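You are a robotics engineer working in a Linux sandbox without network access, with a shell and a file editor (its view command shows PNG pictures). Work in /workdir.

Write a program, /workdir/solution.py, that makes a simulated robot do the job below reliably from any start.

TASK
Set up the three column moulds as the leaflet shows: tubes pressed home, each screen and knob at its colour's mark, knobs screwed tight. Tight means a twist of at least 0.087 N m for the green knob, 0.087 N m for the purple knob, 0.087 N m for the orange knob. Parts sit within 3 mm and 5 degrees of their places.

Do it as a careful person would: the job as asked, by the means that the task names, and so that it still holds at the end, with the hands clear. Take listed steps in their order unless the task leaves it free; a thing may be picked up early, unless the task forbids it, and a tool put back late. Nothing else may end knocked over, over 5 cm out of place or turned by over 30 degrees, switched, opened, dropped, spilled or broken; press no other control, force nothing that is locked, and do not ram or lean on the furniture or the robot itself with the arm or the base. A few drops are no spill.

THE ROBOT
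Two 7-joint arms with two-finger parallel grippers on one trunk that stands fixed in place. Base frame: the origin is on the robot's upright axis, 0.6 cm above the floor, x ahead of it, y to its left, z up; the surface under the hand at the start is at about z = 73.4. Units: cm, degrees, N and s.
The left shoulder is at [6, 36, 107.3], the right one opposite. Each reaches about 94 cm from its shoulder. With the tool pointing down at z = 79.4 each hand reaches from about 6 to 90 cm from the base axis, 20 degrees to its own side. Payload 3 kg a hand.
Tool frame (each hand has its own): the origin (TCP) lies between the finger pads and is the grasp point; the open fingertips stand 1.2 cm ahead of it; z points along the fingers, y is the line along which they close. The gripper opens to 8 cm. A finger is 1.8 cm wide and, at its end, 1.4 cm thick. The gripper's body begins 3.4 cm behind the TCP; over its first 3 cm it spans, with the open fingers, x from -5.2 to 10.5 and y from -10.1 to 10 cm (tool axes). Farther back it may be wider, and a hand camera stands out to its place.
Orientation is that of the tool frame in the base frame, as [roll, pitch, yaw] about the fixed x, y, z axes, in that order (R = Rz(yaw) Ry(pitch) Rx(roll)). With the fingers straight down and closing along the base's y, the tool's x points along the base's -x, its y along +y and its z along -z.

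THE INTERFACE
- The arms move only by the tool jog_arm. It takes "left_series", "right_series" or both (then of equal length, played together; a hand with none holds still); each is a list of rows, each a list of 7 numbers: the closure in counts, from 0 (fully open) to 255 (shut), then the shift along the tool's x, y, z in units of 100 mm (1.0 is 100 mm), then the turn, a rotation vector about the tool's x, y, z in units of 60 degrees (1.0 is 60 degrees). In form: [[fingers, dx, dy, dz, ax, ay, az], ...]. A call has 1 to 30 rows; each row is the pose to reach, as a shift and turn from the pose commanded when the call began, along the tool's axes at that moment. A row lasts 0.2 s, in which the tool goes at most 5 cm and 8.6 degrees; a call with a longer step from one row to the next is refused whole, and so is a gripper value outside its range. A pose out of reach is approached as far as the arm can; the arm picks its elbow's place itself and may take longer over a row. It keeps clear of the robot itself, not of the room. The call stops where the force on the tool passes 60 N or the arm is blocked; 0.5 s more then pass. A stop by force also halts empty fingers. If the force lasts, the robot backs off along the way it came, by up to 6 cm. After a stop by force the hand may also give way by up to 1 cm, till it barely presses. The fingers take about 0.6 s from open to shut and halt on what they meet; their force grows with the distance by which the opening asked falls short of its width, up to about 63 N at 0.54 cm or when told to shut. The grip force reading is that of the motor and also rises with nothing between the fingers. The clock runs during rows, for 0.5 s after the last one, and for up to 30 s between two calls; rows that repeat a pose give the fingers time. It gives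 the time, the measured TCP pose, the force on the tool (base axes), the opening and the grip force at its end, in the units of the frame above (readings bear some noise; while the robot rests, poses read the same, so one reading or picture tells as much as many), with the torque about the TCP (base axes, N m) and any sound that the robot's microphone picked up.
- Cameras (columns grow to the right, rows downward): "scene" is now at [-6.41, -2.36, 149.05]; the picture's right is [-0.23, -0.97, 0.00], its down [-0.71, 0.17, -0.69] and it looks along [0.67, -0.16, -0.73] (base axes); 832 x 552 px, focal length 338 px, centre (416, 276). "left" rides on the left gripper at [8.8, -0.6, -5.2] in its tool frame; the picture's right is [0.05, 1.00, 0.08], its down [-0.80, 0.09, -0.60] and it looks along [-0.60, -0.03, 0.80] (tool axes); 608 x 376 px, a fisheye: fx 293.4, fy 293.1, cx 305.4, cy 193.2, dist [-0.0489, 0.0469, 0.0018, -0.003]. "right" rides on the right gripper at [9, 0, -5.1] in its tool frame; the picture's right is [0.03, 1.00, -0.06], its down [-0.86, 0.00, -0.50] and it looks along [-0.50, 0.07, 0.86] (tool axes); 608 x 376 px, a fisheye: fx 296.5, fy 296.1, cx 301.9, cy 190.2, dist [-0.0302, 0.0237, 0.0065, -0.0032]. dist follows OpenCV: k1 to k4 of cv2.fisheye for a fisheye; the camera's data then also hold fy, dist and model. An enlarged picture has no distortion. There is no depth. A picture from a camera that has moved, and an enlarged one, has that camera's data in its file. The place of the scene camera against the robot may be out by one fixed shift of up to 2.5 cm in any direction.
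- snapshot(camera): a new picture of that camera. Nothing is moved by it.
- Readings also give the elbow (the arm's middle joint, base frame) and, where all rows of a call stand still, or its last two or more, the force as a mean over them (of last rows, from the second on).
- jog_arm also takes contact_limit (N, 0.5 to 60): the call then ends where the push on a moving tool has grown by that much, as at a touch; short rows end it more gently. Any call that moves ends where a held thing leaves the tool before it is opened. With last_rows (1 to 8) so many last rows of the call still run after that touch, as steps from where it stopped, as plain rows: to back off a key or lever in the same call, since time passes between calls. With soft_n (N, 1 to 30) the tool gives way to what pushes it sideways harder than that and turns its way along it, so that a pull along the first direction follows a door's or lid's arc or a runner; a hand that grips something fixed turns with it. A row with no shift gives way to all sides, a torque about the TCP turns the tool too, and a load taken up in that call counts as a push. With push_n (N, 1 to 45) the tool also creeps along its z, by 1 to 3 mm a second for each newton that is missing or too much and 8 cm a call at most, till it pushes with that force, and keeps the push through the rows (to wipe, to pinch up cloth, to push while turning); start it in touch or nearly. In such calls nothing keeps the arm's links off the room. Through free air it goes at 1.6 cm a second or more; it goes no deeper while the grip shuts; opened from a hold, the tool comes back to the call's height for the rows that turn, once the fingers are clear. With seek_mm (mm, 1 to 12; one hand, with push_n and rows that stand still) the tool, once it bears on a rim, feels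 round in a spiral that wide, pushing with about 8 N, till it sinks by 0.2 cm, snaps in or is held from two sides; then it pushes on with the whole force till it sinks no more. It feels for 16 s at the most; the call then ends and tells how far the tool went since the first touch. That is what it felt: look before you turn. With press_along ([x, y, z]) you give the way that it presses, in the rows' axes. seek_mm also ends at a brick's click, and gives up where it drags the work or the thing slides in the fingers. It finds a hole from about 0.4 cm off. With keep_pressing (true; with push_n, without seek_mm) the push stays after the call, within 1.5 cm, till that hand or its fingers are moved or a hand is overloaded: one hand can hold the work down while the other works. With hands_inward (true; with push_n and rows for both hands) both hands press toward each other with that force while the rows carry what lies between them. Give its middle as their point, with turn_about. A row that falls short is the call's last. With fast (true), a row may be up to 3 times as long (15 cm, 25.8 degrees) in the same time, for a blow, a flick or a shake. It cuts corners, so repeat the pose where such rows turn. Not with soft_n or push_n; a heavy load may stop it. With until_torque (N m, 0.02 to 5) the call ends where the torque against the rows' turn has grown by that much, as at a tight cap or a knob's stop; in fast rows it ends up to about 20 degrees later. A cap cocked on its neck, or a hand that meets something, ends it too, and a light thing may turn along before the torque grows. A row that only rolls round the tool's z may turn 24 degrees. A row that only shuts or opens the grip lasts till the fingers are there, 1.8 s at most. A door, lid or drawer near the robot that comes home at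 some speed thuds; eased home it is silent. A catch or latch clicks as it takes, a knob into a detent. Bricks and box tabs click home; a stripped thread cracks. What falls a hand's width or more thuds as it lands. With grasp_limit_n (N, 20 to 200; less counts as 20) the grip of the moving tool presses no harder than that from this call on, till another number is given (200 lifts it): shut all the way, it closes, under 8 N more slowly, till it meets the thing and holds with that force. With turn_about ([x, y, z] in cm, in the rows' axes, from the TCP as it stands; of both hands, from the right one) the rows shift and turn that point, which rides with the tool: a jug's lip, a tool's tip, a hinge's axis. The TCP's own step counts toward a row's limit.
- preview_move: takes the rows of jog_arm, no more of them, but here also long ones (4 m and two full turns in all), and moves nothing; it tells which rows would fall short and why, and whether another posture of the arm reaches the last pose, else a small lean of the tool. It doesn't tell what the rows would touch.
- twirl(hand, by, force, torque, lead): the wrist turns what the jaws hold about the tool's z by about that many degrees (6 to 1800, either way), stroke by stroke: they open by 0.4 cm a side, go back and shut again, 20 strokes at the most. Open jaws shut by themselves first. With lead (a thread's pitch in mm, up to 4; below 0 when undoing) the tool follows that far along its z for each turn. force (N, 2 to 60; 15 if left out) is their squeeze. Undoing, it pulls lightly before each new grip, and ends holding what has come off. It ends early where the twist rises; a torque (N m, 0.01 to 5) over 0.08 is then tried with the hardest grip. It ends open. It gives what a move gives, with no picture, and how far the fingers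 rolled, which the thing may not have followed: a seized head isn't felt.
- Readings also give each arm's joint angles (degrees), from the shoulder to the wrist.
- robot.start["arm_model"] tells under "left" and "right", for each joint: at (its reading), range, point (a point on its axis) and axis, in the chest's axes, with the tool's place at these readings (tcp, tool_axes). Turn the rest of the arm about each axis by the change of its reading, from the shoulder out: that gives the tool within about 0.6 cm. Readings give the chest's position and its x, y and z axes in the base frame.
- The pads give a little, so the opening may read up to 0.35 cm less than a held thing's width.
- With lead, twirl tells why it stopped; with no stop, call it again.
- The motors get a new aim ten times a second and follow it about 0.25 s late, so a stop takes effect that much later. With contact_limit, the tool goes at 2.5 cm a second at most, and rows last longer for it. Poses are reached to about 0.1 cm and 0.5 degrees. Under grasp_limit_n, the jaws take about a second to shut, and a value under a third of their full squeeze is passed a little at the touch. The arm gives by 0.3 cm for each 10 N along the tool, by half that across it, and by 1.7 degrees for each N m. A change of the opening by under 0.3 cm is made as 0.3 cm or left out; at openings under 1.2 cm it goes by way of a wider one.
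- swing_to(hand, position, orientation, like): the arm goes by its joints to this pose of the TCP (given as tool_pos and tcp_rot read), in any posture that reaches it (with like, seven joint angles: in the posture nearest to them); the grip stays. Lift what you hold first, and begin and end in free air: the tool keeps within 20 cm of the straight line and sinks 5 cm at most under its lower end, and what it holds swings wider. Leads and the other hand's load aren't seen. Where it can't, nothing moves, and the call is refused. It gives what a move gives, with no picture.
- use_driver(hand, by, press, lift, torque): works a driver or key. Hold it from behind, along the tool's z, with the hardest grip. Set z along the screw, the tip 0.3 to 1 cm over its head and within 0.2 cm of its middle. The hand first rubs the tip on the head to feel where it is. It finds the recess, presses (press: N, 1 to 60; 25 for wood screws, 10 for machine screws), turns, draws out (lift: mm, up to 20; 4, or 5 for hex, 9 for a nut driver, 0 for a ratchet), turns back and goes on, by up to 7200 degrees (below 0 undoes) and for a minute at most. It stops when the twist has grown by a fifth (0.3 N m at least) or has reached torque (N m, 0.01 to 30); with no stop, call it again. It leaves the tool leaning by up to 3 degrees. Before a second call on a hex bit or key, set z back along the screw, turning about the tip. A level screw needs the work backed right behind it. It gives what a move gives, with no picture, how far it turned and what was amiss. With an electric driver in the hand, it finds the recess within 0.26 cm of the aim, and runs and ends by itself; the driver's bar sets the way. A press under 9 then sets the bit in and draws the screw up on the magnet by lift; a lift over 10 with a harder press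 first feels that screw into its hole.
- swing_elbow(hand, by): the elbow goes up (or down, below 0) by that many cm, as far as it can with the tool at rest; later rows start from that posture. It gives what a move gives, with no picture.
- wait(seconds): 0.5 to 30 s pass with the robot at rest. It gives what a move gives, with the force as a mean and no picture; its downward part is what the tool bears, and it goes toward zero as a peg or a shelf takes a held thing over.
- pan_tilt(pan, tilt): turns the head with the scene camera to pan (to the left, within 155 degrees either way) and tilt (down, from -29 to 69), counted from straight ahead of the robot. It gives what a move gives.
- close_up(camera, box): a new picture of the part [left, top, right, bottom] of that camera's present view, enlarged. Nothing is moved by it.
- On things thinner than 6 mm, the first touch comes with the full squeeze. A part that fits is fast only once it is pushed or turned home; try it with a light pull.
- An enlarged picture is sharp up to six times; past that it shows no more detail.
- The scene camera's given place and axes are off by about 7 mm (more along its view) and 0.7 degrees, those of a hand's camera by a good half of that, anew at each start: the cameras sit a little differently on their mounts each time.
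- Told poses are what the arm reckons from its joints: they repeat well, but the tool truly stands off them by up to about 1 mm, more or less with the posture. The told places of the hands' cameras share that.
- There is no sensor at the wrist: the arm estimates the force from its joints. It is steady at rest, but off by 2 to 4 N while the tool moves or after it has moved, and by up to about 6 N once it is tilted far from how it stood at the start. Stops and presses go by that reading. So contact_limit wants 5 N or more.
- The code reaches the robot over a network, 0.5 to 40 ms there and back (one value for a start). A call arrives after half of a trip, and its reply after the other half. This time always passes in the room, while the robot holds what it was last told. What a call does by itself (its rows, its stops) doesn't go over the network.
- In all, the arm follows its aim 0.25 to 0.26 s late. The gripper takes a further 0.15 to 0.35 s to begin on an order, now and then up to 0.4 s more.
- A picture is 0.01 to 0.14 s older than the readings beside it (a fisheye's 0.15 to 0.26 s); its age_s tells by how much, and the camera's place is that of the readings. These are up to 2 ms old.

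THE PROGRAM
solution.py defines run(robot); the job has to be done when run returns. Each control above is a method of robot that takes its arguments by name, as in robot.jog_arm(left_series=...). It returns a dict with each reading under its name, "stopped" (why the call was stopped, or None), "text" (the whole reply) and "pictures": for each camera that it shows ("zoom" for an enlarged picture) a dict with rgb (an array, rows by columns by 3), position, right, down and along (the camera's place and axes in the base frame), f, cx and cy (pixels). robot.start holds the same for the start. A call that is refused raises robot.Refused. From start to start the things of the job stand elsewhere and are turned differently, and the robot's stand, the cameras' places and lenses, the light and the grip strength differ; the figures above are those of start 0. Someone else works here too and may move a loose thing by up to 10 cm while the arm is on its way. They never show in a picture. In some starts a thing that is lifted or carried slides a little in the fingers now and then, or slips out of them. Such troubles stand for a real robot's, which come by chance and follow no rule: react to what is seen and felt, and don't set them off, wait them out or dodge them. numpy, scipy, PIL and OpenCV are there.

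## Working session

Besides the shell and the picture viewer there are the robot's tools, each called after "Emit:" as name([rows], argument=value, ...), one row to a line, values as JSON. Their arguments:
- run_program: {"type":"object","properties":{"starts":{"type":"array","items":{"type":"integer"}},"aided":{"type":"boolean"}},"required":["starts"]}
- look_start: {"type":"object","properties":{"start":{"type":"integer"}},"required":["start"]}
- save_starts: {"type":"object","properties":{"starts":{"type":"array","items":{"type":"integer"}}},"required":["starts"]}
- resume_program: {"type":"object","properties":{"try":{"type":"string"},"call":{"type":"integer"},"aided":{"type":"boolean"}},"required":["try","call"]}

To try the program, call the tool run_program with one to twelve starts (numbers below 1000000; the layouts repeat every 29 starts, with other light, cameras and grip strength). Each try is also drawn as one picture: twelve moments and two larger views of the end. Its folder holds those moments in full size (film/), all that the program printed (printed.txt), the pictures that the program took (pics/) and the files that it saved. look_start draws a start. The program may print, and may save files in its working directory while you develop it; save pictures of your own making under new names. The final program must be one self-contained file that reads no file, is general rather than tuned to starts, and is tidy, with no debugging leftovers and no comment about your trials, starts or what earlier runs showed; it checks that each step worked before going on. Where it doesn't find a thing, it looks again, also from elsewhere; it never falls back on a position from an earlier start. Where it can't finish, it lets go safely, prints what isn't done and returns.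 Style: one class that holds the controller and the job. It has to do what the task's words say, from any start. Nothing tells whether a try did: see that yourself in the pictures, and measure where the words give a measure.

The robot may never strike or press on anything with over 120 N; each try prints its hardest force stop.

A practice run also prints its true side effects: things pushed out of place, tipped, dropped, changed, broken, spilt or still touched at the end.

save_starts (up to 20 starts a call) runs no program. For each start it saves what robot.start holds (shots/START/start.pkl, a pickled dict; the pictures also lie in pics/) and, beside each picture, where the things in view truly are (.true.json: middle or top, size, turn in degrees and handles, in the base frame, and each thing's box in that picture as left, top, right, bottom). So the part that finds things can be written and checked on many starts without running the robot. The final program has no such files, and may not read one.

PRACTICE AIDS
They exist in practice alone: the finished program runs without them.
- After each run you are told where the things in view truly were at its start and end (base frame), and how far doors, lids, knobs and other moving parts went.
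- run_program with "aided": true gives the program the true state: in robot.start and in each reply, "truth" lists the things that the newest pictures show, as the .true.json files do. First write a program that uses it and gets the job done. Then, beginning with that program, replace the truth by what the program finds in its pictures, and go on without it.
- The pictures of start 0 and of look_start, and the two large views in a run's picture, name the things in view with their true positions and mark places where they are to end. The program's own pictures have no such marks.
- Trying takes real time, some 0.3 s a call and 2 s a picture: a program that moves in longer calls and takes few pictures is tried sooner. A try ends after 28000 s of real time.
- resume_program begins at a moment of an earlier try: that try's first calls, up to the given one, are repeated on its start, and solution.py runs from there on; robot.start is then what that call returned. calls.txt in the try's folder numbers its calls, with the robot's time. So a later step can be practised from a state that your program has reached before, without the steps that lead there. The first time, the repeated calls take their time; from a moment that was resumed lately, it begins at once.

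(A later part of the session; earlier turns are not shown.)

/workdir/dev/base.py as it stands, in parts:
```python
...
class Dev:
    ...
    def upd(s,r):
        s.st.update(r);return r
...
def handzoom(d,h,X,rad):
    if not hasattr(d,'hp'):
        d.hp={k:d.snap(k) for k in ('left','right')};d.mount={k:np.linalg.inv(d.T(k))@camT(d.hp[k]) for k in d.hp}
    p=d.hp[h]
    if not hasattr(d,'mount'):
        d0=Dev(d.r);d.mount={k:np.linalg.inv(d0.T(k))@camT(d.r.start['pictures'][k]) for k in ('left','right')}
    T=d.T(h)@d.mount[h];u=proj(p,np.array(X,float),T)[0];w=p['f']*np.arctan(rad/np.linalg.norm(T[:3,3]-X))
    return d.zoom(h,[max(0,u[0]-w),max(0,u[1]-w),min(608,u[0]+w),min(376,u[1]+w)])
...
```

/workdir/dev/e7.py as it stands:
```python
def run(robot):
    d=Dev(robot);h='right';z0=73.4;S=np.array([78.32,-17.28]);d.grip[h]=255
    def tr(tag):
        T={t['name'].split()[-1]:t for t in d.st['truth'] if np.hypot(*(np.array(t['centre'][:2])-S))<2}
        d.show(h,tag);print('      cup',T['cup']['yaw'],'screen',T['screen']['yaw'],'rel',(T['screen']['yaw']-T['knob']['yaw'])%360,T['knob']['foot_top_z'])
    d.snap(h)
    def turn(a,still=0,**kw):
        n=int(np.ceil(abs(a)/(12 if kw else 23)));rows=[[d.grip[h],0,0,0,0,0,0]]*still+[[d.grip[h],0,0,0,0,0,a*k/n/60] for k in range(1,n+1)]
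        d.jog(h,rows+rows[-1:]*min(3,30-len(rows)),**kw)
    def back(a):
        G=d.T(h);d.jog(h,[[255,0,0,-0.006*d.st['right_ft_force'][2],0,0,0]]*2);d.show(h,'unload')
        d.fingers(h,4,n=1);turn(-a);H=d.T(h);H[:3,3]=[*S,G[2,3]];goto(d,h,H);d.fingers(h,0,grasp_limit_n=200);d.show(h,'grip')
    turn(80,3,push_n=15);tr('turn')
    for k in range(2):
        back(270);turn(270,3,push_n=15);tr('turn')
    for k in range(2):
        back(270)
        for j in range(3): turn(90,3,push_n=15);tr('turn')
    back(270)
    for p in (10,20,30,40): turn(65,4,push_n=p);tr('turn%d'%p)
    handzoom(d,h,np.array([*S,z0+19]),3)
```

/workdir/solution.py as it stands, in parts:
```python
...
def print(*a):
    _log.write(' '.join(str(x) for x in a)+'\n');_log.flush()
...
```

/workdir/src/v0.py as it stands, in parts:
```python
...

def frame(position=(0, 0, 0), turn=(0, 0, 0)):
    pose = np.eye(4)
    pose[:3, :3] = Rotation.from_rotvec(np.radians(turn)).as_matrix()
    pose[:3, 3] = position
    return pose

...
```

```bash
cd /workdir; python3 - <<'EOF'
s=open('dev/e7.py').read()
s=s[:s.index("    turn(80,3,push_n=15)")]+'''    for k in range(5):
        back(270)
        for j in range(3):
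            turn(90,3,push_n=12);d.upd(robot.wait(seconds=0.5));tr('turn')
    handzoom(d,h,np.array([*S,z0+19]),3);handzoom(d,h,np.array([*S,z0+4]),4)
    back(270)
    for p in (10,20,30,40): turn(65,4,push_n=p);tr('turn%d'%p)
    handzoom(d,h,np.array([*S,z0+19]),3)
'''
open('dev/e8.py','w').write(s)
EOF
cat dev/base.py dev/e8.py > solution.py
```

```text
(no output)
```

Emit:
resume_program(try="011_start0", call=143, aided=true)

```text
start 0: the program ran to its end; ended at 387 s after 74 calls; force stops 0; side effects: cm knob1 is still touched; picture: runs/012_start0/film.png
truly, at the start (base frame, cm): end cup middle [60.7, 7.4, 74.7], turned -93.0 degrees; green screen middle [82.6, -47.1, 81.7], turned -81.0 degrees; centring guide middle [55.0, -34.5, 74.4], turned -122.0 degrees; end cup middle [69.0, 7.1, 74.7], turned -121.0 degrees; purple screen middle [57.8, -50.9, 81.7], turned -63.0 degrees; centring guide middle [74.8, -43.3, 74.4], turned -104.0 degrees; end cup middle [83.1, 4.2, 74.7], turned -95.0 degrees; orange screen middle [71.9, -55.9, 81.7], turned -124.0 degrees; centring guide middle [93.2, -41.0, 74.4], turned -120.0 degrees; clear tube middle [56.0, 17.3, 79.2], turned -91.0 degrees; green knob middle [62.0, -19.5, 74.7], turned -64.0 degrees; clear tube middle [64.1, 16.5, 79.2], turned -109.0 degrees; purple knob middle [65.8, -15.6, 74.7], turned -111.0 degrees; clear tube middle [80.0, 12.9, 79.2], turned -91.0 degrees; orange knob middle [66.7, -31.7, 74.7], turned -75.0 degrees; cross divider middle [66.9, 58.9, 75.9], turned -91.0 degrees
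truly, at the end (base frame, cm): end cup middle [78.3, -17.3, 76.3], turned -2.0 degrees; green screen middle [82.6, -47.1, 81.7], turned -81.0 degrees; centring guide middle [78.4, -17.2, 87.2], turned 65.0 degrees; end cup middle [69.0, 7.1, 74.7], turned -121.0 degrees; purple screen middle [78.4, -17.1, 83.8], turned -56.0 degrees; centring guide middle [74.8, -43.3, 74.4], turned -104.0 degrees; end cup middle [83.1, 4.2, 74.7], turned -95.0 degrees; orange screen middle [71.9, -55.9, 81.7], turned -124.0 degrees; centring guide middle [93.2, -41.0, 74.4], turned -120.0 degrees; clear tube middle [78.3, -17.3, 81.3], turned -3.0 degrees; green knob middle [62.0, -19.5, 74.7], turned -64.0 degrees; clear tube middle [64.3, 16.7, 79.2], turned -112.0 degrees; purple knob middle [78.4, -17.1, 92.4], turned -149.0 degrees; clear tube middle [80.0, 12.9, 79.2], turned -91.0 degrees; orange knob middle [66.7, -31.7, 74.7], turned -75.0 degrees; leaflet middle [100.2, -6.4, 86.1], turned -94.0 degrees
```

```bash
cd /workdir; R=$(ls -d runs/* | tail -1); echo $R; cut -c1-330 $R/log.txt | grep -v 'unload' | sed 's/ gap [0-9. ]*//; s/\[-\?1[78][0-9.]*, [-0-9.]*, /[/' | tr -d '\n' | sed 's/\[\([0-9.]*\)\] /\n/g'; echo; tail -2 $R/calls.txt; ls $R/pics | grep png
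```

```text
runs/012_start0

grip [78.33, -17.29, 93.42] 
F [1.0, -1.7, 0.0] M [0.08, 0.08, 0.13]
turn [78.33, -17.28, 93.39] [-19.4] F [-1.1, -0.3, 11.9] M [-0.32, 0.23, 0.06]      cup 173.0 screen -68.0 rel 3.0 [91.2, 93.8]
turn [78.35, -17.26, 93.35] [-109.5] F [-1.8, -1.3, 11.5] M [-0.15, 0.07, 0.11]      cup 173.0 screen -68.0 rel 93.0 [91.2, 93.7]
turn [78.33, -17.25, 93.33] 
F [0.3, -1.8, 12.3] M [-0.06, 0.28, 0.06]      cup 173.0 screen -68.0 rel 183.0 [91.2, 93.7]
grip [78.32, -17.28, 93.31] 
F [-0.1, -0.6, 1.4] M [-0.02, 0.1, 0.21]
turn [78.37, -17.24, 93.28] [-19.4] F [-0.8, -1.5, 11.2] M [0.1, 0.32, 0.2]      cup 173.0 screen -69.0 rel 272.0 [91.2, 93.7]
turn [78.4, -17.25, 93.27] [-109.6] F [-1.2, -0.2, 12.7] M [-0.13, 0.2, 0.19]      cup 173.0 screen -69.0 rel 2.0 [91.1, 93.7]
turn [78.38, -17.22, 93.25] 
F [-2.0, -2.1, 12.2] M [-0.02, 0.25, 0.15]      cup 173.0 screen -76.0 rel 85.0 [91.1, 93.6]
grip [78.27, -17.31, 93.27] 
F [1.3, -0.7, 0.4] M [-0.05, 0.25, 0.17]
turn [78.34, -17.25, 93.26] [-19.4] F [-1.3, -2.2, 10.8] M [0.18, 0.22, 0.13]      cup 125.0 screen -157.0 rel 93.0 [91.1, 93.6]
turn [78.33, -17.27, 93.26] [-109.5] F [0.8, -1.0, 10.4] M [-0.13, 0.21, 0.17]      cup 51.0 screen 113.0 rel 93.0 [91.1, 93.6]
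turn [78.37, -17.21, 93.27] 
F [-0.9, -0.4, 12.7] M [-0.22, 0.27, 0.0]      cup -4.0 screen 23.0 rel 93.0 [91.1, 93.6]
grip [78.39, -17.36, 93.24] 
F [0.1, -0.8, 1.3] M [0.08, 0.18, 0.16]
turn [78.4, -17.4, 93.23] [-19.6] F [0.5, -0.4, 11.6] M [-0.24, 0.39, 0.19]      cup -81.0 screen -67.0 rel 93.0 [91.1, 93.7]
turn [78.44, -17.34, 93.23] [-109.4] F [0.1, -1.6, 11.2] M [-0.05, 0.24, 0.11]      cup -137.0 screen -157.0 rel 93.0 [91.1, 93.6]
turn [78.43, -17.24, 93.25] 
F [-1.1, -1.3, 11.9] M [0.18, 0.34, 0.14]      cup -141.0 screen 113.0 rel 93.0 [91.1, 93.6]
grip [78.3, -17.32, 93.17] 
F [1.4, -1.0, 1.5] M [-0.09, 0.28, 0.09]
turn [78.38, -17.24, 93.17] [-19.4] F [0.9, -0.6, 11.1] M [-0.03, 0.06, 0.13]      cup 179.0 screen 24.0 rel 94.0 [91.1, 93.6]
turn [78.39, -17.32, 93.17] [-109.5] F [1.2, -1.7, 13.1] M [0.06, 0.44, 0.15]      cup 145.0 screen -67.0 rel 93.0 [91.1, 93.6]
turn [78.36, -17.28, 93.17] 
F [-0.8, -1.8, 12.5] M [0.07, 0.34, 0.18]      cup 120.0 screen -157.0 rel 93.0 [91.1, 93.6]
grip [78.33, -17.3, 93.26] 
F [1.3, -1.1, 0.3] M [-0.01, 0.18, 0.12]
turn10 [78.33, -17.26, 93.26] 
F [2.3, 0.9, 10.9] M [-0.13, 0.17, 0.05]      cup 97.0 screen 138.0 rel 93.0 [91.1, 93.6]
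turn20 [78.38, -17.25, 93.27] [-59.4] F [-0.7, -2.9, 19.3] M [-0.12, 0.07, 0.06]      cup 61.0 screen 74.0 rel 94.0 [91.1, 93.6]
turn30 [78.36, -17.21, 93.27] [-124.3] F [-1.8, -2.5, 29.7] M [-0.1, 0.49, 0.33]      cup 56.0 screen 9.0 rel 93.0 [91.1, 93.6]
turn40 [78.44, -17.18, 93.27] 
F [-4.5, -3.6, 39.6] M [-0.31, 0.37, 0.28]      cup -2.0 screen -56.0 rel 93.0 [91.1, 93.7]
216 386.6 s jog_arm
217 386.6 s close_up
180_right.png
245_left.png
246_right.png
247_zoom.png
248_zoom.png
260_zoom.png
```

```bash
cd /workdir
rm src/v0.py.bak 2>/dev/null; mv src/v0.py dev/v0.py
cat > src/a_head.py <<'EOF'
"""Sets up the three column moulds: cups, tubes, screens, guides and knobs, in the leaflet's order.

Lengths are in cm, angles in degrees, forces in N. A pose is a 4 x 4 matrix. Every part is round:
its own frame has the origin in the middle of its underside and z along its axis.
"""
import itertools
from types import SimpleNamespace as Record

import cv2
import numpy as np
from scipy.optimize import least_squares
from scipy.spatial.transform import Rotation

# The kit at its nominal size; the actual size is measured on the base plate.
# rims: circular edges (radius, z); walls: cylinders seen in outline (radius, z from, z to);
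# solids: what blocks the view (inner radius, outer radius, z from, z to); paint: where its colour shows.
SHAPES = {
    "ring": dict(radius=3.6, height=2.5, paint=(3.4, 2.5), walls=[],
                 rims=[(3.6, 2.5), (3.16, 2.5), (3.6, 1.6), (2.96, 1.6)],
                 solids=[(2.96, 3.6, 1.6, 2.3), (3.16, 3.6, 2.2, 2.5)]),
    "cup": dict(radius=2.91, height=2.6, paint=(1.6, 1.3), walls=[(2.91, 0.15, 2.6)],
                rims=[(2.91, 2.6), (2.54, 2.42), (2.91, 0.13)],
                solids=[(2.54, 2.91, 0.13, 2.42), (2.73, 2.91, 2.3, 2.6), (-1, 2.91, 0.13, 0.5)]),
    "tube": dict(radius=2.5, height=11.5, paint=(1.5, 6.0), walls=[(2.5, 0.2, 11.3)],
                 rims=[(2.48, 11.45), (2.3, 11.5), (2.47, 0.05)], solids=[]),
    "screen": dict(radius=2.14, height=16.5, paint=(0.25, 1.2), walls=[(0.3, 2.5, 16.3), (0.55, 0.6, 1.9)],
                   rims=[(2.14, 0.5), (1.89, 0.5), (2.14, 0.0)],
                   solids=[(1.89, 2.14, 0, 0.5), (-1, 0.55, 0, 2.0), (-1, 0.3, 0, 16.4)]),
    "guide": dict(radius=2.91, height=2.0, paint=(2.55, 1.25), walls=[(2.91, 0, 1.3), (0.9, 1.3, 2.0)],
                  rims=[(2.91, 1.3), (2.15, 1.3), (2.91, 0.0), (0.9, 2.0), (0.36, 2.0)],
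                  solids=[(2.15, 2.91, 0.9, 1.3), (2.56, 2.91, 0, 1.0), (0.36, 0.9, 0.9, 2.0)]),
    "knob": dict(radius=1.37, height=2.5, paint=(0.6, 1.8), walls=[(1.37, 1.2, 2.2), (0.8, 0, 1.2)],
                 rims=[(1.37, 2.2), (1.07, 2.5), (1.37, 1.2), (0.8, 0.0)],
                 solids=[(-1, 1.37, 1.2, 2.2), (-1, 1.07, 2.1, 2.5), (-1, 0.8, 0, 1.3)]),
}
STEPS = ("cup", "tube", "screen", "guide", "knob")
SEAT_SPACING = 10.0
PLATE = Record(front=-6.6, back=4.6, side=15.2, top=1.6, label=-5.1)
HUES = {"green": (-0.1, 0.75, -0.65), "purple": (0.15, -0.77, 0.62), "orange": (0.68, 0.05, -0.73)}
TABLE_HEIGHT = 73.9
UP = np.array([0.0, 0.0, 1.0])


def frame(position=(0, 0, 0), turn=(0, 0, 0)):
    """The pose, or stack of poses, with this position and rotation vector."""
    position, turn = np.broadcast_arrays(np.asarray(position, float), np.radians(turn))
    pose = np.tile(np.eye(4), position.shape[:-1] + (1, 1))
    pose[..., :3, :3] = Rotation.from_rotvec(turn.reshape(-1, 3).copy()).as_matrix().reshape(turn.shape + (3,))
    pose[..., :3, 3] = position
    return pose


def apply(pose, points):
    return np.asarray(points) @ np.swapaxes(pose[..., :3, :3], -1, -2) + (
        pose[:3, 3] if pose.ndim == 2 else pose[:, None, :3, 3])


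def raised(pose, height):
    return frame(np.multiply.outer(height, UP)) @ pose


def unit(vectors):
    return vectors / (np.linalg.norm(vectors, axis=-1, keepdims=True) + 1e-12)


def angle_between(a, b):
    return np.degrees(np.arccos(np.clip((unit(a) * unit(b)).sum(-1), -1, 1)))


def turn_onto(a, b):
    """The shortest rotation vector that takes direction a to direction b."""
    return unit(np.cross(a, b)) * angle_between(a, b)


def grid(*axes):
    return np.stack(np.meshgrid(*axes, indexing="ij"), -1).reshape(-1, len(axes)).astype(float)


def span(half, step):
    return step * np.arange(-round(half / step), round(half / step) + 1)


def circle(radius, height, count=12, start=0.0):
    angle = start + np.linspace(0, 2 * np.pi, count, endpoint=False)
    return np.c_[radius * np.cos(angle), radius * np.sin(angle), np.full(count, height)]


def scaled_shape(kind, size):
    return Record(**{name: np.asarray(value, float) * size for name, value in SHAPES[kind].items()})


EOF
cat > src/b_vision.py <<'EOF'
def told_pose(picture):
    pose = frame(picture["position"])
    pose[:3, :3] = Rotation.from_matrix(np.array([picture[k] for k in ("right", "down", "along")]).T).as_matrix()
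    return pose


def make_view(picture, correction, shrink=1.0):
    """An enlarged picture with its corrected camera pose and its colour gradients."""
    rgb = np.asarray(picture["rgb"], np.float32)
    tone = cv2.GaussianBlur(np.log(rgb + 25), (0, 0), shrink)
    gx, gy = (cv2.Sobel(tone, cv2.CV_32F, *order, scale=shrink / 8) for order in ((1, 0), (0, 1)))
    grain = max(float(np.percentile(np.sqrt((gx ** 2 + gy ** 2).sum(2)), 30)), 0.0015)
    told = told_pose(picture)
    return Record(told=told, pose=told @ correction, f=picture["f"], rgb=rgb, gx=gx, gy=gy, grain=grain,
                  centre=np.array([picture["cx"], picture["cy"]]) - 0.5, fields={}, blockers=[])


def project(view, points, camera=None):
    camera = view.pose if camera is None else camera
    local = (points - camera[:3, 3]) @ camera[:3, :3]
    return view.centre + view.f * local[..., :2] / np.maximum(local[..., 2:], 0.1)


def in_picture(view, pixels):
    return ((pixels > 3) & (pixels < np.array(view.rgb.shape[1::-1]) - 4)).all(-1)


def sample(image, pixels):
    flat = pixels.reshape(-1, 2)
    padded = np.zeros((-(-len(flat) // 1024) * 1024, 2), np.float32)
    padded[:len(flat)] = np.clip(flat, -9, 9999)
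    values = cv2.remap(image, padded.reshape(-1, 1024, 2), None, cv2.INTER_LINEAR)
    return values.reshape(len(padded), -1)[:len(flat)].reshape(*pixels.shape[:-1], -1)


def tone_at(view, points):
    """The typical log colour at these points."""
    return np.log(np.median(sample(view.rgb, project(view, points)), axis=0) + 8)


def hue_match(tone, colour):
    """1 for a strong colour of just that hue, about 0 for a grey."""
    tint = tone - tone.mean()
    return tint @ HUES[colour] / max(np.linalg.norm(tint), 0.3)


def hidden(points, eye, solids):
    """Which points the solids of a round thing hide from the eye, all in that thing's frame."""
    ray = unit(eye - points)
    rise = np.where(abs(ray[:, 2]) < 1e-6, 1e-6, ray[:, 2])
    nearest = -(points[:, :2] * ray[:, :2]).sum(1) / ((ray[:, :2] ** 2).sum(1) + 1e-12)
    result = np.zeros(len(points), bool)
    for inner, outer, low, high in solids:
        a, b = (low + 0.02 - points[:, 2]) / rise, (high - 0.02 - points[:, 2]) / rise
        enter, leave = np.maximum(np.minimum(a, b), 0), np.maximum(a, b)
        first, last, least = (np.linalg.norm(points[:, :2] + t[:, None] * ray[:, :2], axis=1)
                              for t in (enter, leave, np.clip(nearest, enter, leave)))
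        result |= (leave > enter) & (least < outer - 0.02) & (np.maximum(first, last) > inner + 0.02)
    return result


def outline(shape, eye, step):
    """Points on the edges of a shape that an eye in its frame can see, and the edges' directions there."""
    points, tangents = [], []
    facing, distance = np.arctan2(eye[1], eye[0]), np.hypot(eye[0], eye[1])
    for radius, height in shape.rims:
        points.append(circle(radius, height, max(6, int(2 * np.pi * radius / step)), facing))
        tangents.append(np.cross(UP, points[-1]) / radius)
    for (radius, low, high), side in itertools.product(shape.walls, (-1, 1)):
        if distance > 1.05 * radius:
            angle = facing + side * np.arccos(radius / distance)
            heights = np.linspace(low, high, int((high - low) / step) + 3)[1:-1]
            points.append(grid([radius * np.cos(angle)], [radius * np.sin(angle)], heights))
            tangents.append(np.tile(UP, (len(heights), 1)))
    points, tangents = np.vstack(points), np.vstack(tangents)
    seen = ~hidden(points, eye, shape.solids)
    return points[seen], tangents[seen]


def visible_outline(view, camera, shape, pose, step):
    """The outline without what lies outside the picture or behind the view's blockers."""
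    points, tangents = outline(shape, apply(np.linalg.inv(pose), camera[:3, 3]), step)
    seen = in_picture(view, project(view, apply(pose, points), camera))
    for blocker, solids in view.blockers:
        inverse = np.linalg.inv(blocker)
        seen &= ~hidden(apply(inverse @ pose, points), apply(inverse, camera[:3, 3]), solids)
    return points[seen], tangents[seen], seen.mean()


def pixels_and_normals(view, points, tangents, camera=None):
    pixels = project(view, points, camera)
    along = unit(project(view, points + 0.02 * tangents, camera) - pixels)
    return pixels, along[..., ::-1] * (-1, 1)


def edge_field(view, blur):
    """At each pixel, the doubled direction of the edge nearby, as long as that edge is distinct."""
    blur = max(0.6, round(blur * 2) / 2)
    if blur not in view.fields:
        xx, yy, xy = (cv2.GaussianBlur((a * b).sum(2), (0, 0), blur)
                      for a, b in ((view.gx, view.gx), (view.gy, view.gy), (view.gx, view.gy)))
        view.fields[blur] = np.dstack([xx - yy, 2 * xy]) / (xx + yy + (2.5 * view.grain) ** 2)[..., None]
    return view.fields[blur]


def match(view, shape, poses, step):
    """How well the picture's edges agree with the shape at each of many poses, which lie a step apart."""
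    local = (np.linalg.inv(view.pose) @ poses).astype(np.float32)
    eyes = -np.einsum("nji,nj->ni", local[:, :3, :3], local[:, :3, 3])
    eye = np.array([np.median(np.hypot(eyes[:, 0], eyes[:, 1])), 0, np.median(eyes[:, 2])])
    points, tangents = (a.T.astype(np.float32) for a in outline(shape, eye, shape.radius / 4))
    facing = frame(turn=np.outer(np.degrees(np.arctan2(eyes[:, 1], eyes[:, 0])), UP))
    local = local @ facing.astype(np.float32)
    field = edge_field(view, 0.35 * step * view.f / np.linalg.norm(eye))
    scores = []
    for some in np.array_split(local, len(local) // 1000 + 1):
        turn = some[:, :3, :3].reshape(-1, 3)
        at = (turn @ points).reshape(len(some), 3, -1) + some[:, :3, 3:]
        along = (turn @ tangents).reshape(at.shape)
        flat = at[:, :2] / np.maximum(at[:, 2:], 0.1)
        dx, dy = (along[:, k] - flat[:, k] * along[:, 2] for k in (0, 1))
        seen = sample(field, np.swapaxes(flat, 1, 2) * view.f + view.centre.astype(np.float32))
        agreement = (seen[..., 0] * (dy * dy - dx * dx) - seen[..., 1] * 2 * dx * dy) / (dx * dx + dy * dy + 1e-9)
        scores.append(agreement.mean(1))
    return np.concatenate(scores)


def peaks(scores, poses, count, apart):
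    """The best-scoring poses that lie apart from each other."""
    scores, best = scores.copy(), []
    while len(best) < count and scores.max() > 0.15:
        best.append(poses[scores.argmax()])
        scores[np.linalg.norm(poses[:, :3, 3] - best[-1][:3, 3], axis=1) < apart] = 0
    return best


def edges_near(view, pixels, normals, width):
    """Offsets along each normal at which the picture has an edge of that direction, and their strengths."""
    offsets = span(width + 1, 0.5)
    at = pixels[:, None] + offsets[:, None] * normals[:, None]
    gx, gy = sample(view.gx, at), sample(view.gy, at)
    nx, ny = normals[:, 0, None, None], normals[:, 1, None, None]
    strength = np.linalg.norm(gx * nx + gy * ny, axis=2) / view.grain
    skew = np.linalg.norm(gx * ny - gy * nx, axis=2)[:, 2:-2] / view.grain
    before, here, after = strength[:, :-4], strength[:, 2:-2], strength[:, 4:]
    is_edge = (here >= strength[:, 1:-3]) & (here > strength[:, 3:-1]) & (here > 2.5) & (here > 2 * skew)
    fine = np.clip(0.5 * (before - after) / np.minimum(before - 2 * here + after, -1e-9), -0.5, 0.5)
    return np.where(is_edge, offsets[2:-2] + fine, 1e4), np.clip(here, 1, 30)


def fit(sightings, spread, widths=(0.25, 0.15, 0.1, 0.06)):
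    """Adjusts values, expected within `spread` of zero, till outlines lie on the pictures' edges.

    sightings(values) lists (view, camera pose, shape, pose). Gives the values and, for each sighting,
    the share of its visible outline that lies on an edge and the share that is visible.
    """
    values, prior = np.zeros(len(spread)), np.diag(1 / np.square(spread))
    for width in widths:
        nudged = [sightings(values + 1e-4 * row) for row in np.eye(len(values))]
        terms, visible = {}, []
        for k, (view, camera, shape, pose) in enumerate(sightings(values)):
            points, tangents, share = visible_outline(view, camera, shape, pose, shape.radius / 16)
            visible.append(share)
            if len(points) < 8:
                continue
            pixels, normals = pixels_and_normals(view, apply(pose, points), tangents @ pose[:3, :3].T, camera)
            cm = np.maximum((apply(pose, points) - camera[:3, 3]) @ camera[:3, 2], 3)[:, None] / view.f
            offsets, strengths = edges_near(view, pixels, normals, max(2.0, width / np.median(cm)))
            slopes = np.stack([((project(view, apply(other[k][3], points), other[k][1]) - pixels) * normals).sum(1)
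                               for other in nudged], 1) / 1e-4
            terms[k] = (slopes * cm, offsets * cm, 2 * np.log(strengths), np.maximum(width / 2.5, 0.8 * cm))
        change, support = np.zeros(len(values)), np.zeros(len(visible))
        for _ in range(6):
            normal, pull = prior.copy(), -prior @ (values + change)
            for k, (slopes, offsets, merit, scale) in terms.items():
                misses = offsets - (slopes @ change)[:, None]
                miss = np.take_along_axis(misses, ((misses / scale) ** 2 - merit).argmin(1)[:, None], 1)
                weighted = slopes / (1 + (miss / scale) ** 2) ** 2 / 0.06 ** 2
                normal += weighted.T @ slopes
                pull += weighted.T @ miss[:, 0]
                support[k] = np.mean(abs(miss) < 1.5 * scale)
            change += np.linalg.solve(normal, pull)
        values += change
    return values, support, np.array(visible)


def fit_pose(view, shape, pose, spread, pivot=None):
    """Refines a pose by shifts and turns along the axes of a pivot frame (by default, the base axes)."""
    pivot = frame(pose[:3, 3]) if pivot is None else pivot
    relative = np.linalg.inv(pivot) @ pose

    def moved(values):
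        return pivot @ frame(values[:3], values[3:]) @ relative

    values, support, visible = fit(lambda v: [(view, view.pose, shape, moved(v))], np.maximum(spread, 1e-3))
    return Record(pose=moved(values), support=support[0], visible=visible[0])


def ring_poses(x, y, z, heading, size):
    """The three seats of a base plate, from left to right, scaled to the kit's size."""
    plate = frame((x, y, z), heading * UP) @ np.diag([size, size, size, 1])
    return plate @ frame(grid([0], [SEAT_SPACING, 0, -SEAT_SPACING], [0]))


def find_plate(view, middle, half, size):
    """Position and heading of the row of three rings as this view shows it, or None."""
    ring = scaled_shape("ring", size)
    poses = frame(middle + grid(span(half[0], 0.25), span(half[1], 0.25), [0]))
    spots = [pose[:3, 3] for pose in peaks(match(view, ring, poses, 0.3), poses, 14, 3.0)]
    eye, best = view.pose[:3, 3], (0.55, None)
    for left, right in itertools.permutations(spots, 2):
        looks = np.linalg.norm(left - right) / (2 * SEAT_SPACING * size)
        centre = (left + right) / 2
        if left[1] > right[1] and abs(looks - 1) < 0.15 and min(np.linalg.norm(spots - centre, axis=1)) < 1:
            guess = np.r_[eye + (centre - eye) / looks, np.degrees(np.arctan2(right[0] - left[0], left[1] - right[1]))]
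            values, support, _ = fit(lambda v: [(view, view.pose, scaled_shape("ring", 1), pose)
                                                for pose in ring_poses(*(guess + v), size)],
                                     (2, 2, 2, 3), (0.4, 0.25, 0.15, 0.1))
            if support.mean() > best[0]:
                best = (support.mean(), guess + values)
    return best[1]


EOF
cat > dev/tv.py <<'EOF'
import pickle,time,sys
exec(open('/workdir/src/a_head.py').read()+open('/workdir/src/b_vision.py').read())
np.set_printoptions(precision=2,suppress=True,linewidth=170)
def calibrate(seen,guess):
    cams=sorted({c for c,_,_ in seen})
    spread=np.r_[3,3,3,5,0.1,np.concatenate([[1.6,1.6,2.2,.7,.7,.7] if c=='scene' else [.5,.5,1,.4,.4,.4] for c in cams])]
    def unpack(v): return ring_poses(*(guess+v[:5])),{c:frame(v[5+6*k:8+6*k],v[8+6*k:11+6*k]) for k,c in enumerate(cams)}
    top=[[0,0,2.3]]
    def misses(v):
        rings,fix=unpack(v)
        return np.concatenate([v/spread]+[((project(w,apply(rings,top),w.told@fix[c])-project(w,apply(r,top)))/w.f*np.linalg.norm(w.pose[:3,3]-guess[:3])/0.04).ravel() for c,w,r in seen])
    v0=least_squares(misses,np.zeros(len(spread))).x
    def sight(v):
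        rings,fix=unpack(v0+v);return [(w,w.told@fix[c],scaled_shape('ring',1),r) for c,w,_ in seen for r in rings]
    v,sup,_=fit(sight,spread,(0.2,0.15,0.12))
    return guess+(v0+v)[:5],unpack(v0+v)[1],sup,(v0+v)[5:],guess+v0[:5]
if __name__=='__main__':
  out={}
  for s in (0,1,2,3,4,5,6,7,8,9,12,18):
    t0=time.time()
    d=pickle.load(open(f'/workdir/runs/005_start{s}/survey.pkl','rb'));tr=d['start']['truth']
    sc=[t for t in tr if 'screen' in t['name']][0];z0=sc['foot_top_z'][0];S=sc['size'][2]/16.5
    p=None
    for k in (5,6):
        v=make_view(d['tiles'][k][2],np.eye(4));p=find_plate(v,np.array([78,-15,73.9]),(15,28),1.0)
        if p is not None: break
    seen=[('scene',v,ring_poses(*p,1))];eye=v.pose[:3,3];size=(eye[2]-73.9)/(eye[2]-p[2]);guess=np.r_[eye+(p[:3]-eye)*size,p[3],size]
    for T,pic in d['hand']:
        w=make_view(pic,np.eye(4));q=find_plate(w,guess[:3],(8,18),size)
        if q is not None: seen.append(('right',w,ring_poses(*q,size)))
    P,fix,sup,vv,P0=calibrate(seen,guess)
    print(s,len(seen),P,'dz %.2f (%.2f) ds %.4f'%(P[2]-z0,P0[2]-z0,P[4]-S),'sup %.2f'%sup.mean(),vv,'%.1fs'%(time.time()-t0));out[s]=(P,fix)
  pickle.dump(out,open('/workdir/dev/calib.pkl','wb'))
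EOF
cd dev; python3 tv.py
```

```text
0 5 [ 78.31 -17.33  73.24  -1.11   1.01] dz -0.16 (-0.11) ds 0.0016 sup 0.83 [ 0.13  0.62  1.53  0.19  0.03  0.34 -0.15  2.13  1.23  0.4  -0.05 -0.48] 0.8s
1 5 [ 82.33 -14.68  73.62   2.66   0.94] dz -0.18 (-0.16) ds 0.0045 sup 0.77 [-0.07 -0.15 -0.86  0.27 -0.23  0.03  0.61  0.98  0.76 -0.09 -0.27 -0.16] 1.0s
2 5 [ 79.37 -21.75  73.    -3.91   1.01] dz -0.10 (-0.06) ds -0.0071 sup 0.75 [-0.46  0.52  0.65  0.61  0.02  0.1   0.1   1.2   1.32  0.63 -0.31 -0.5 ] 0.6s
3 5 [ 79.26 -18.52  74.02  -2.16   0.95] dz -0.08 (-0.58) ds 0.0095 sup 0.74 [-0.26 -0.4  -1.21  0.04 -0.02 -0.09  0.86 -1.18  1.18 -0.29 -0.22 -0.92] 0.9s
4 5 [ 80.3  -13.14  74.22   2.23   1.  ] dz -0.18 (-0.20) ds -0.0081 sup 0.80 [-0.13  0.27 -0.56  0.58 -0.2  -0.66  0.66  1.46  1.88 -0.35 -0.58 -0.12] 0.7s
5 5 [ 79.22 -10.    74.31   3.96   1.04] dz -0.09 (-0.10) ds -0.0036 sup 0.81 [ 0.15 -0.13  0.22 -0.09 -0.06  0.    0.27  0.89  1.74 -0.69 -0.11  0.08] 0.6s
6 5 [ 81.56 -14.15  74.55   0.49   0.93] dz -0.15 (-0.14) ds -0.0005 sup 0.81 [ 0.07 -0.21  1.05 -0.23 -0.43  0.03 -0.21  0.78 -0.1  -0.44  0.45  0.85] 0.8s
7 5 [ 76.04 -26.13  73.94  -6.68   0.99] dz -0.36 (-0.34) ds 0.0033 sup 0.83 [ 0.65 -0.29  0.13  0.16  0.02  0.06  0.45  0.65  0.98 -0.04  0.6  -0.45] 0.9s
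8 5 [ 81.47 -12.05  74.6    3.23   1.  ] dz -0.00 (-0.01) ds -0.0079 sup 0.80 [-0.3   0.49 -0.09  0.18 -0.15  0.1   1.29  1.12  0.75 -0.08 -0.09  0.52] 0.7s
9 5 [ 79.79 -17.8   73.76  -1.84   1.  ] dz 0.36 (0.38) ds -0.0022 sup 0.80 [-0.32  0.27 -0.42  0.23 -0.34  0.18  0.29  0.72  2.09  0.11  0.09  0.16] 0.7s
12 5 [ 80.79 -14.37  74.     1.19   0.93] dz -0.20 (-0.19) ds 0.0073 sup 0.82 [ 0.05 -0.    0.59  0.1  -0.25  0.17  0.57  1.25  1.13 -1.01  0.34  1.15] 0.7s
18 5 [ 79.74 -15.56  73.12   0.85   1.02] dz -0.08 (-0.10) ds -0.0182 sup 0.83 [-0.02  0.23  0.56  0.62 -0.05 -0.21 -0.1   1.83  5.03 -0.31  0.47  0.62] 0.7s
```

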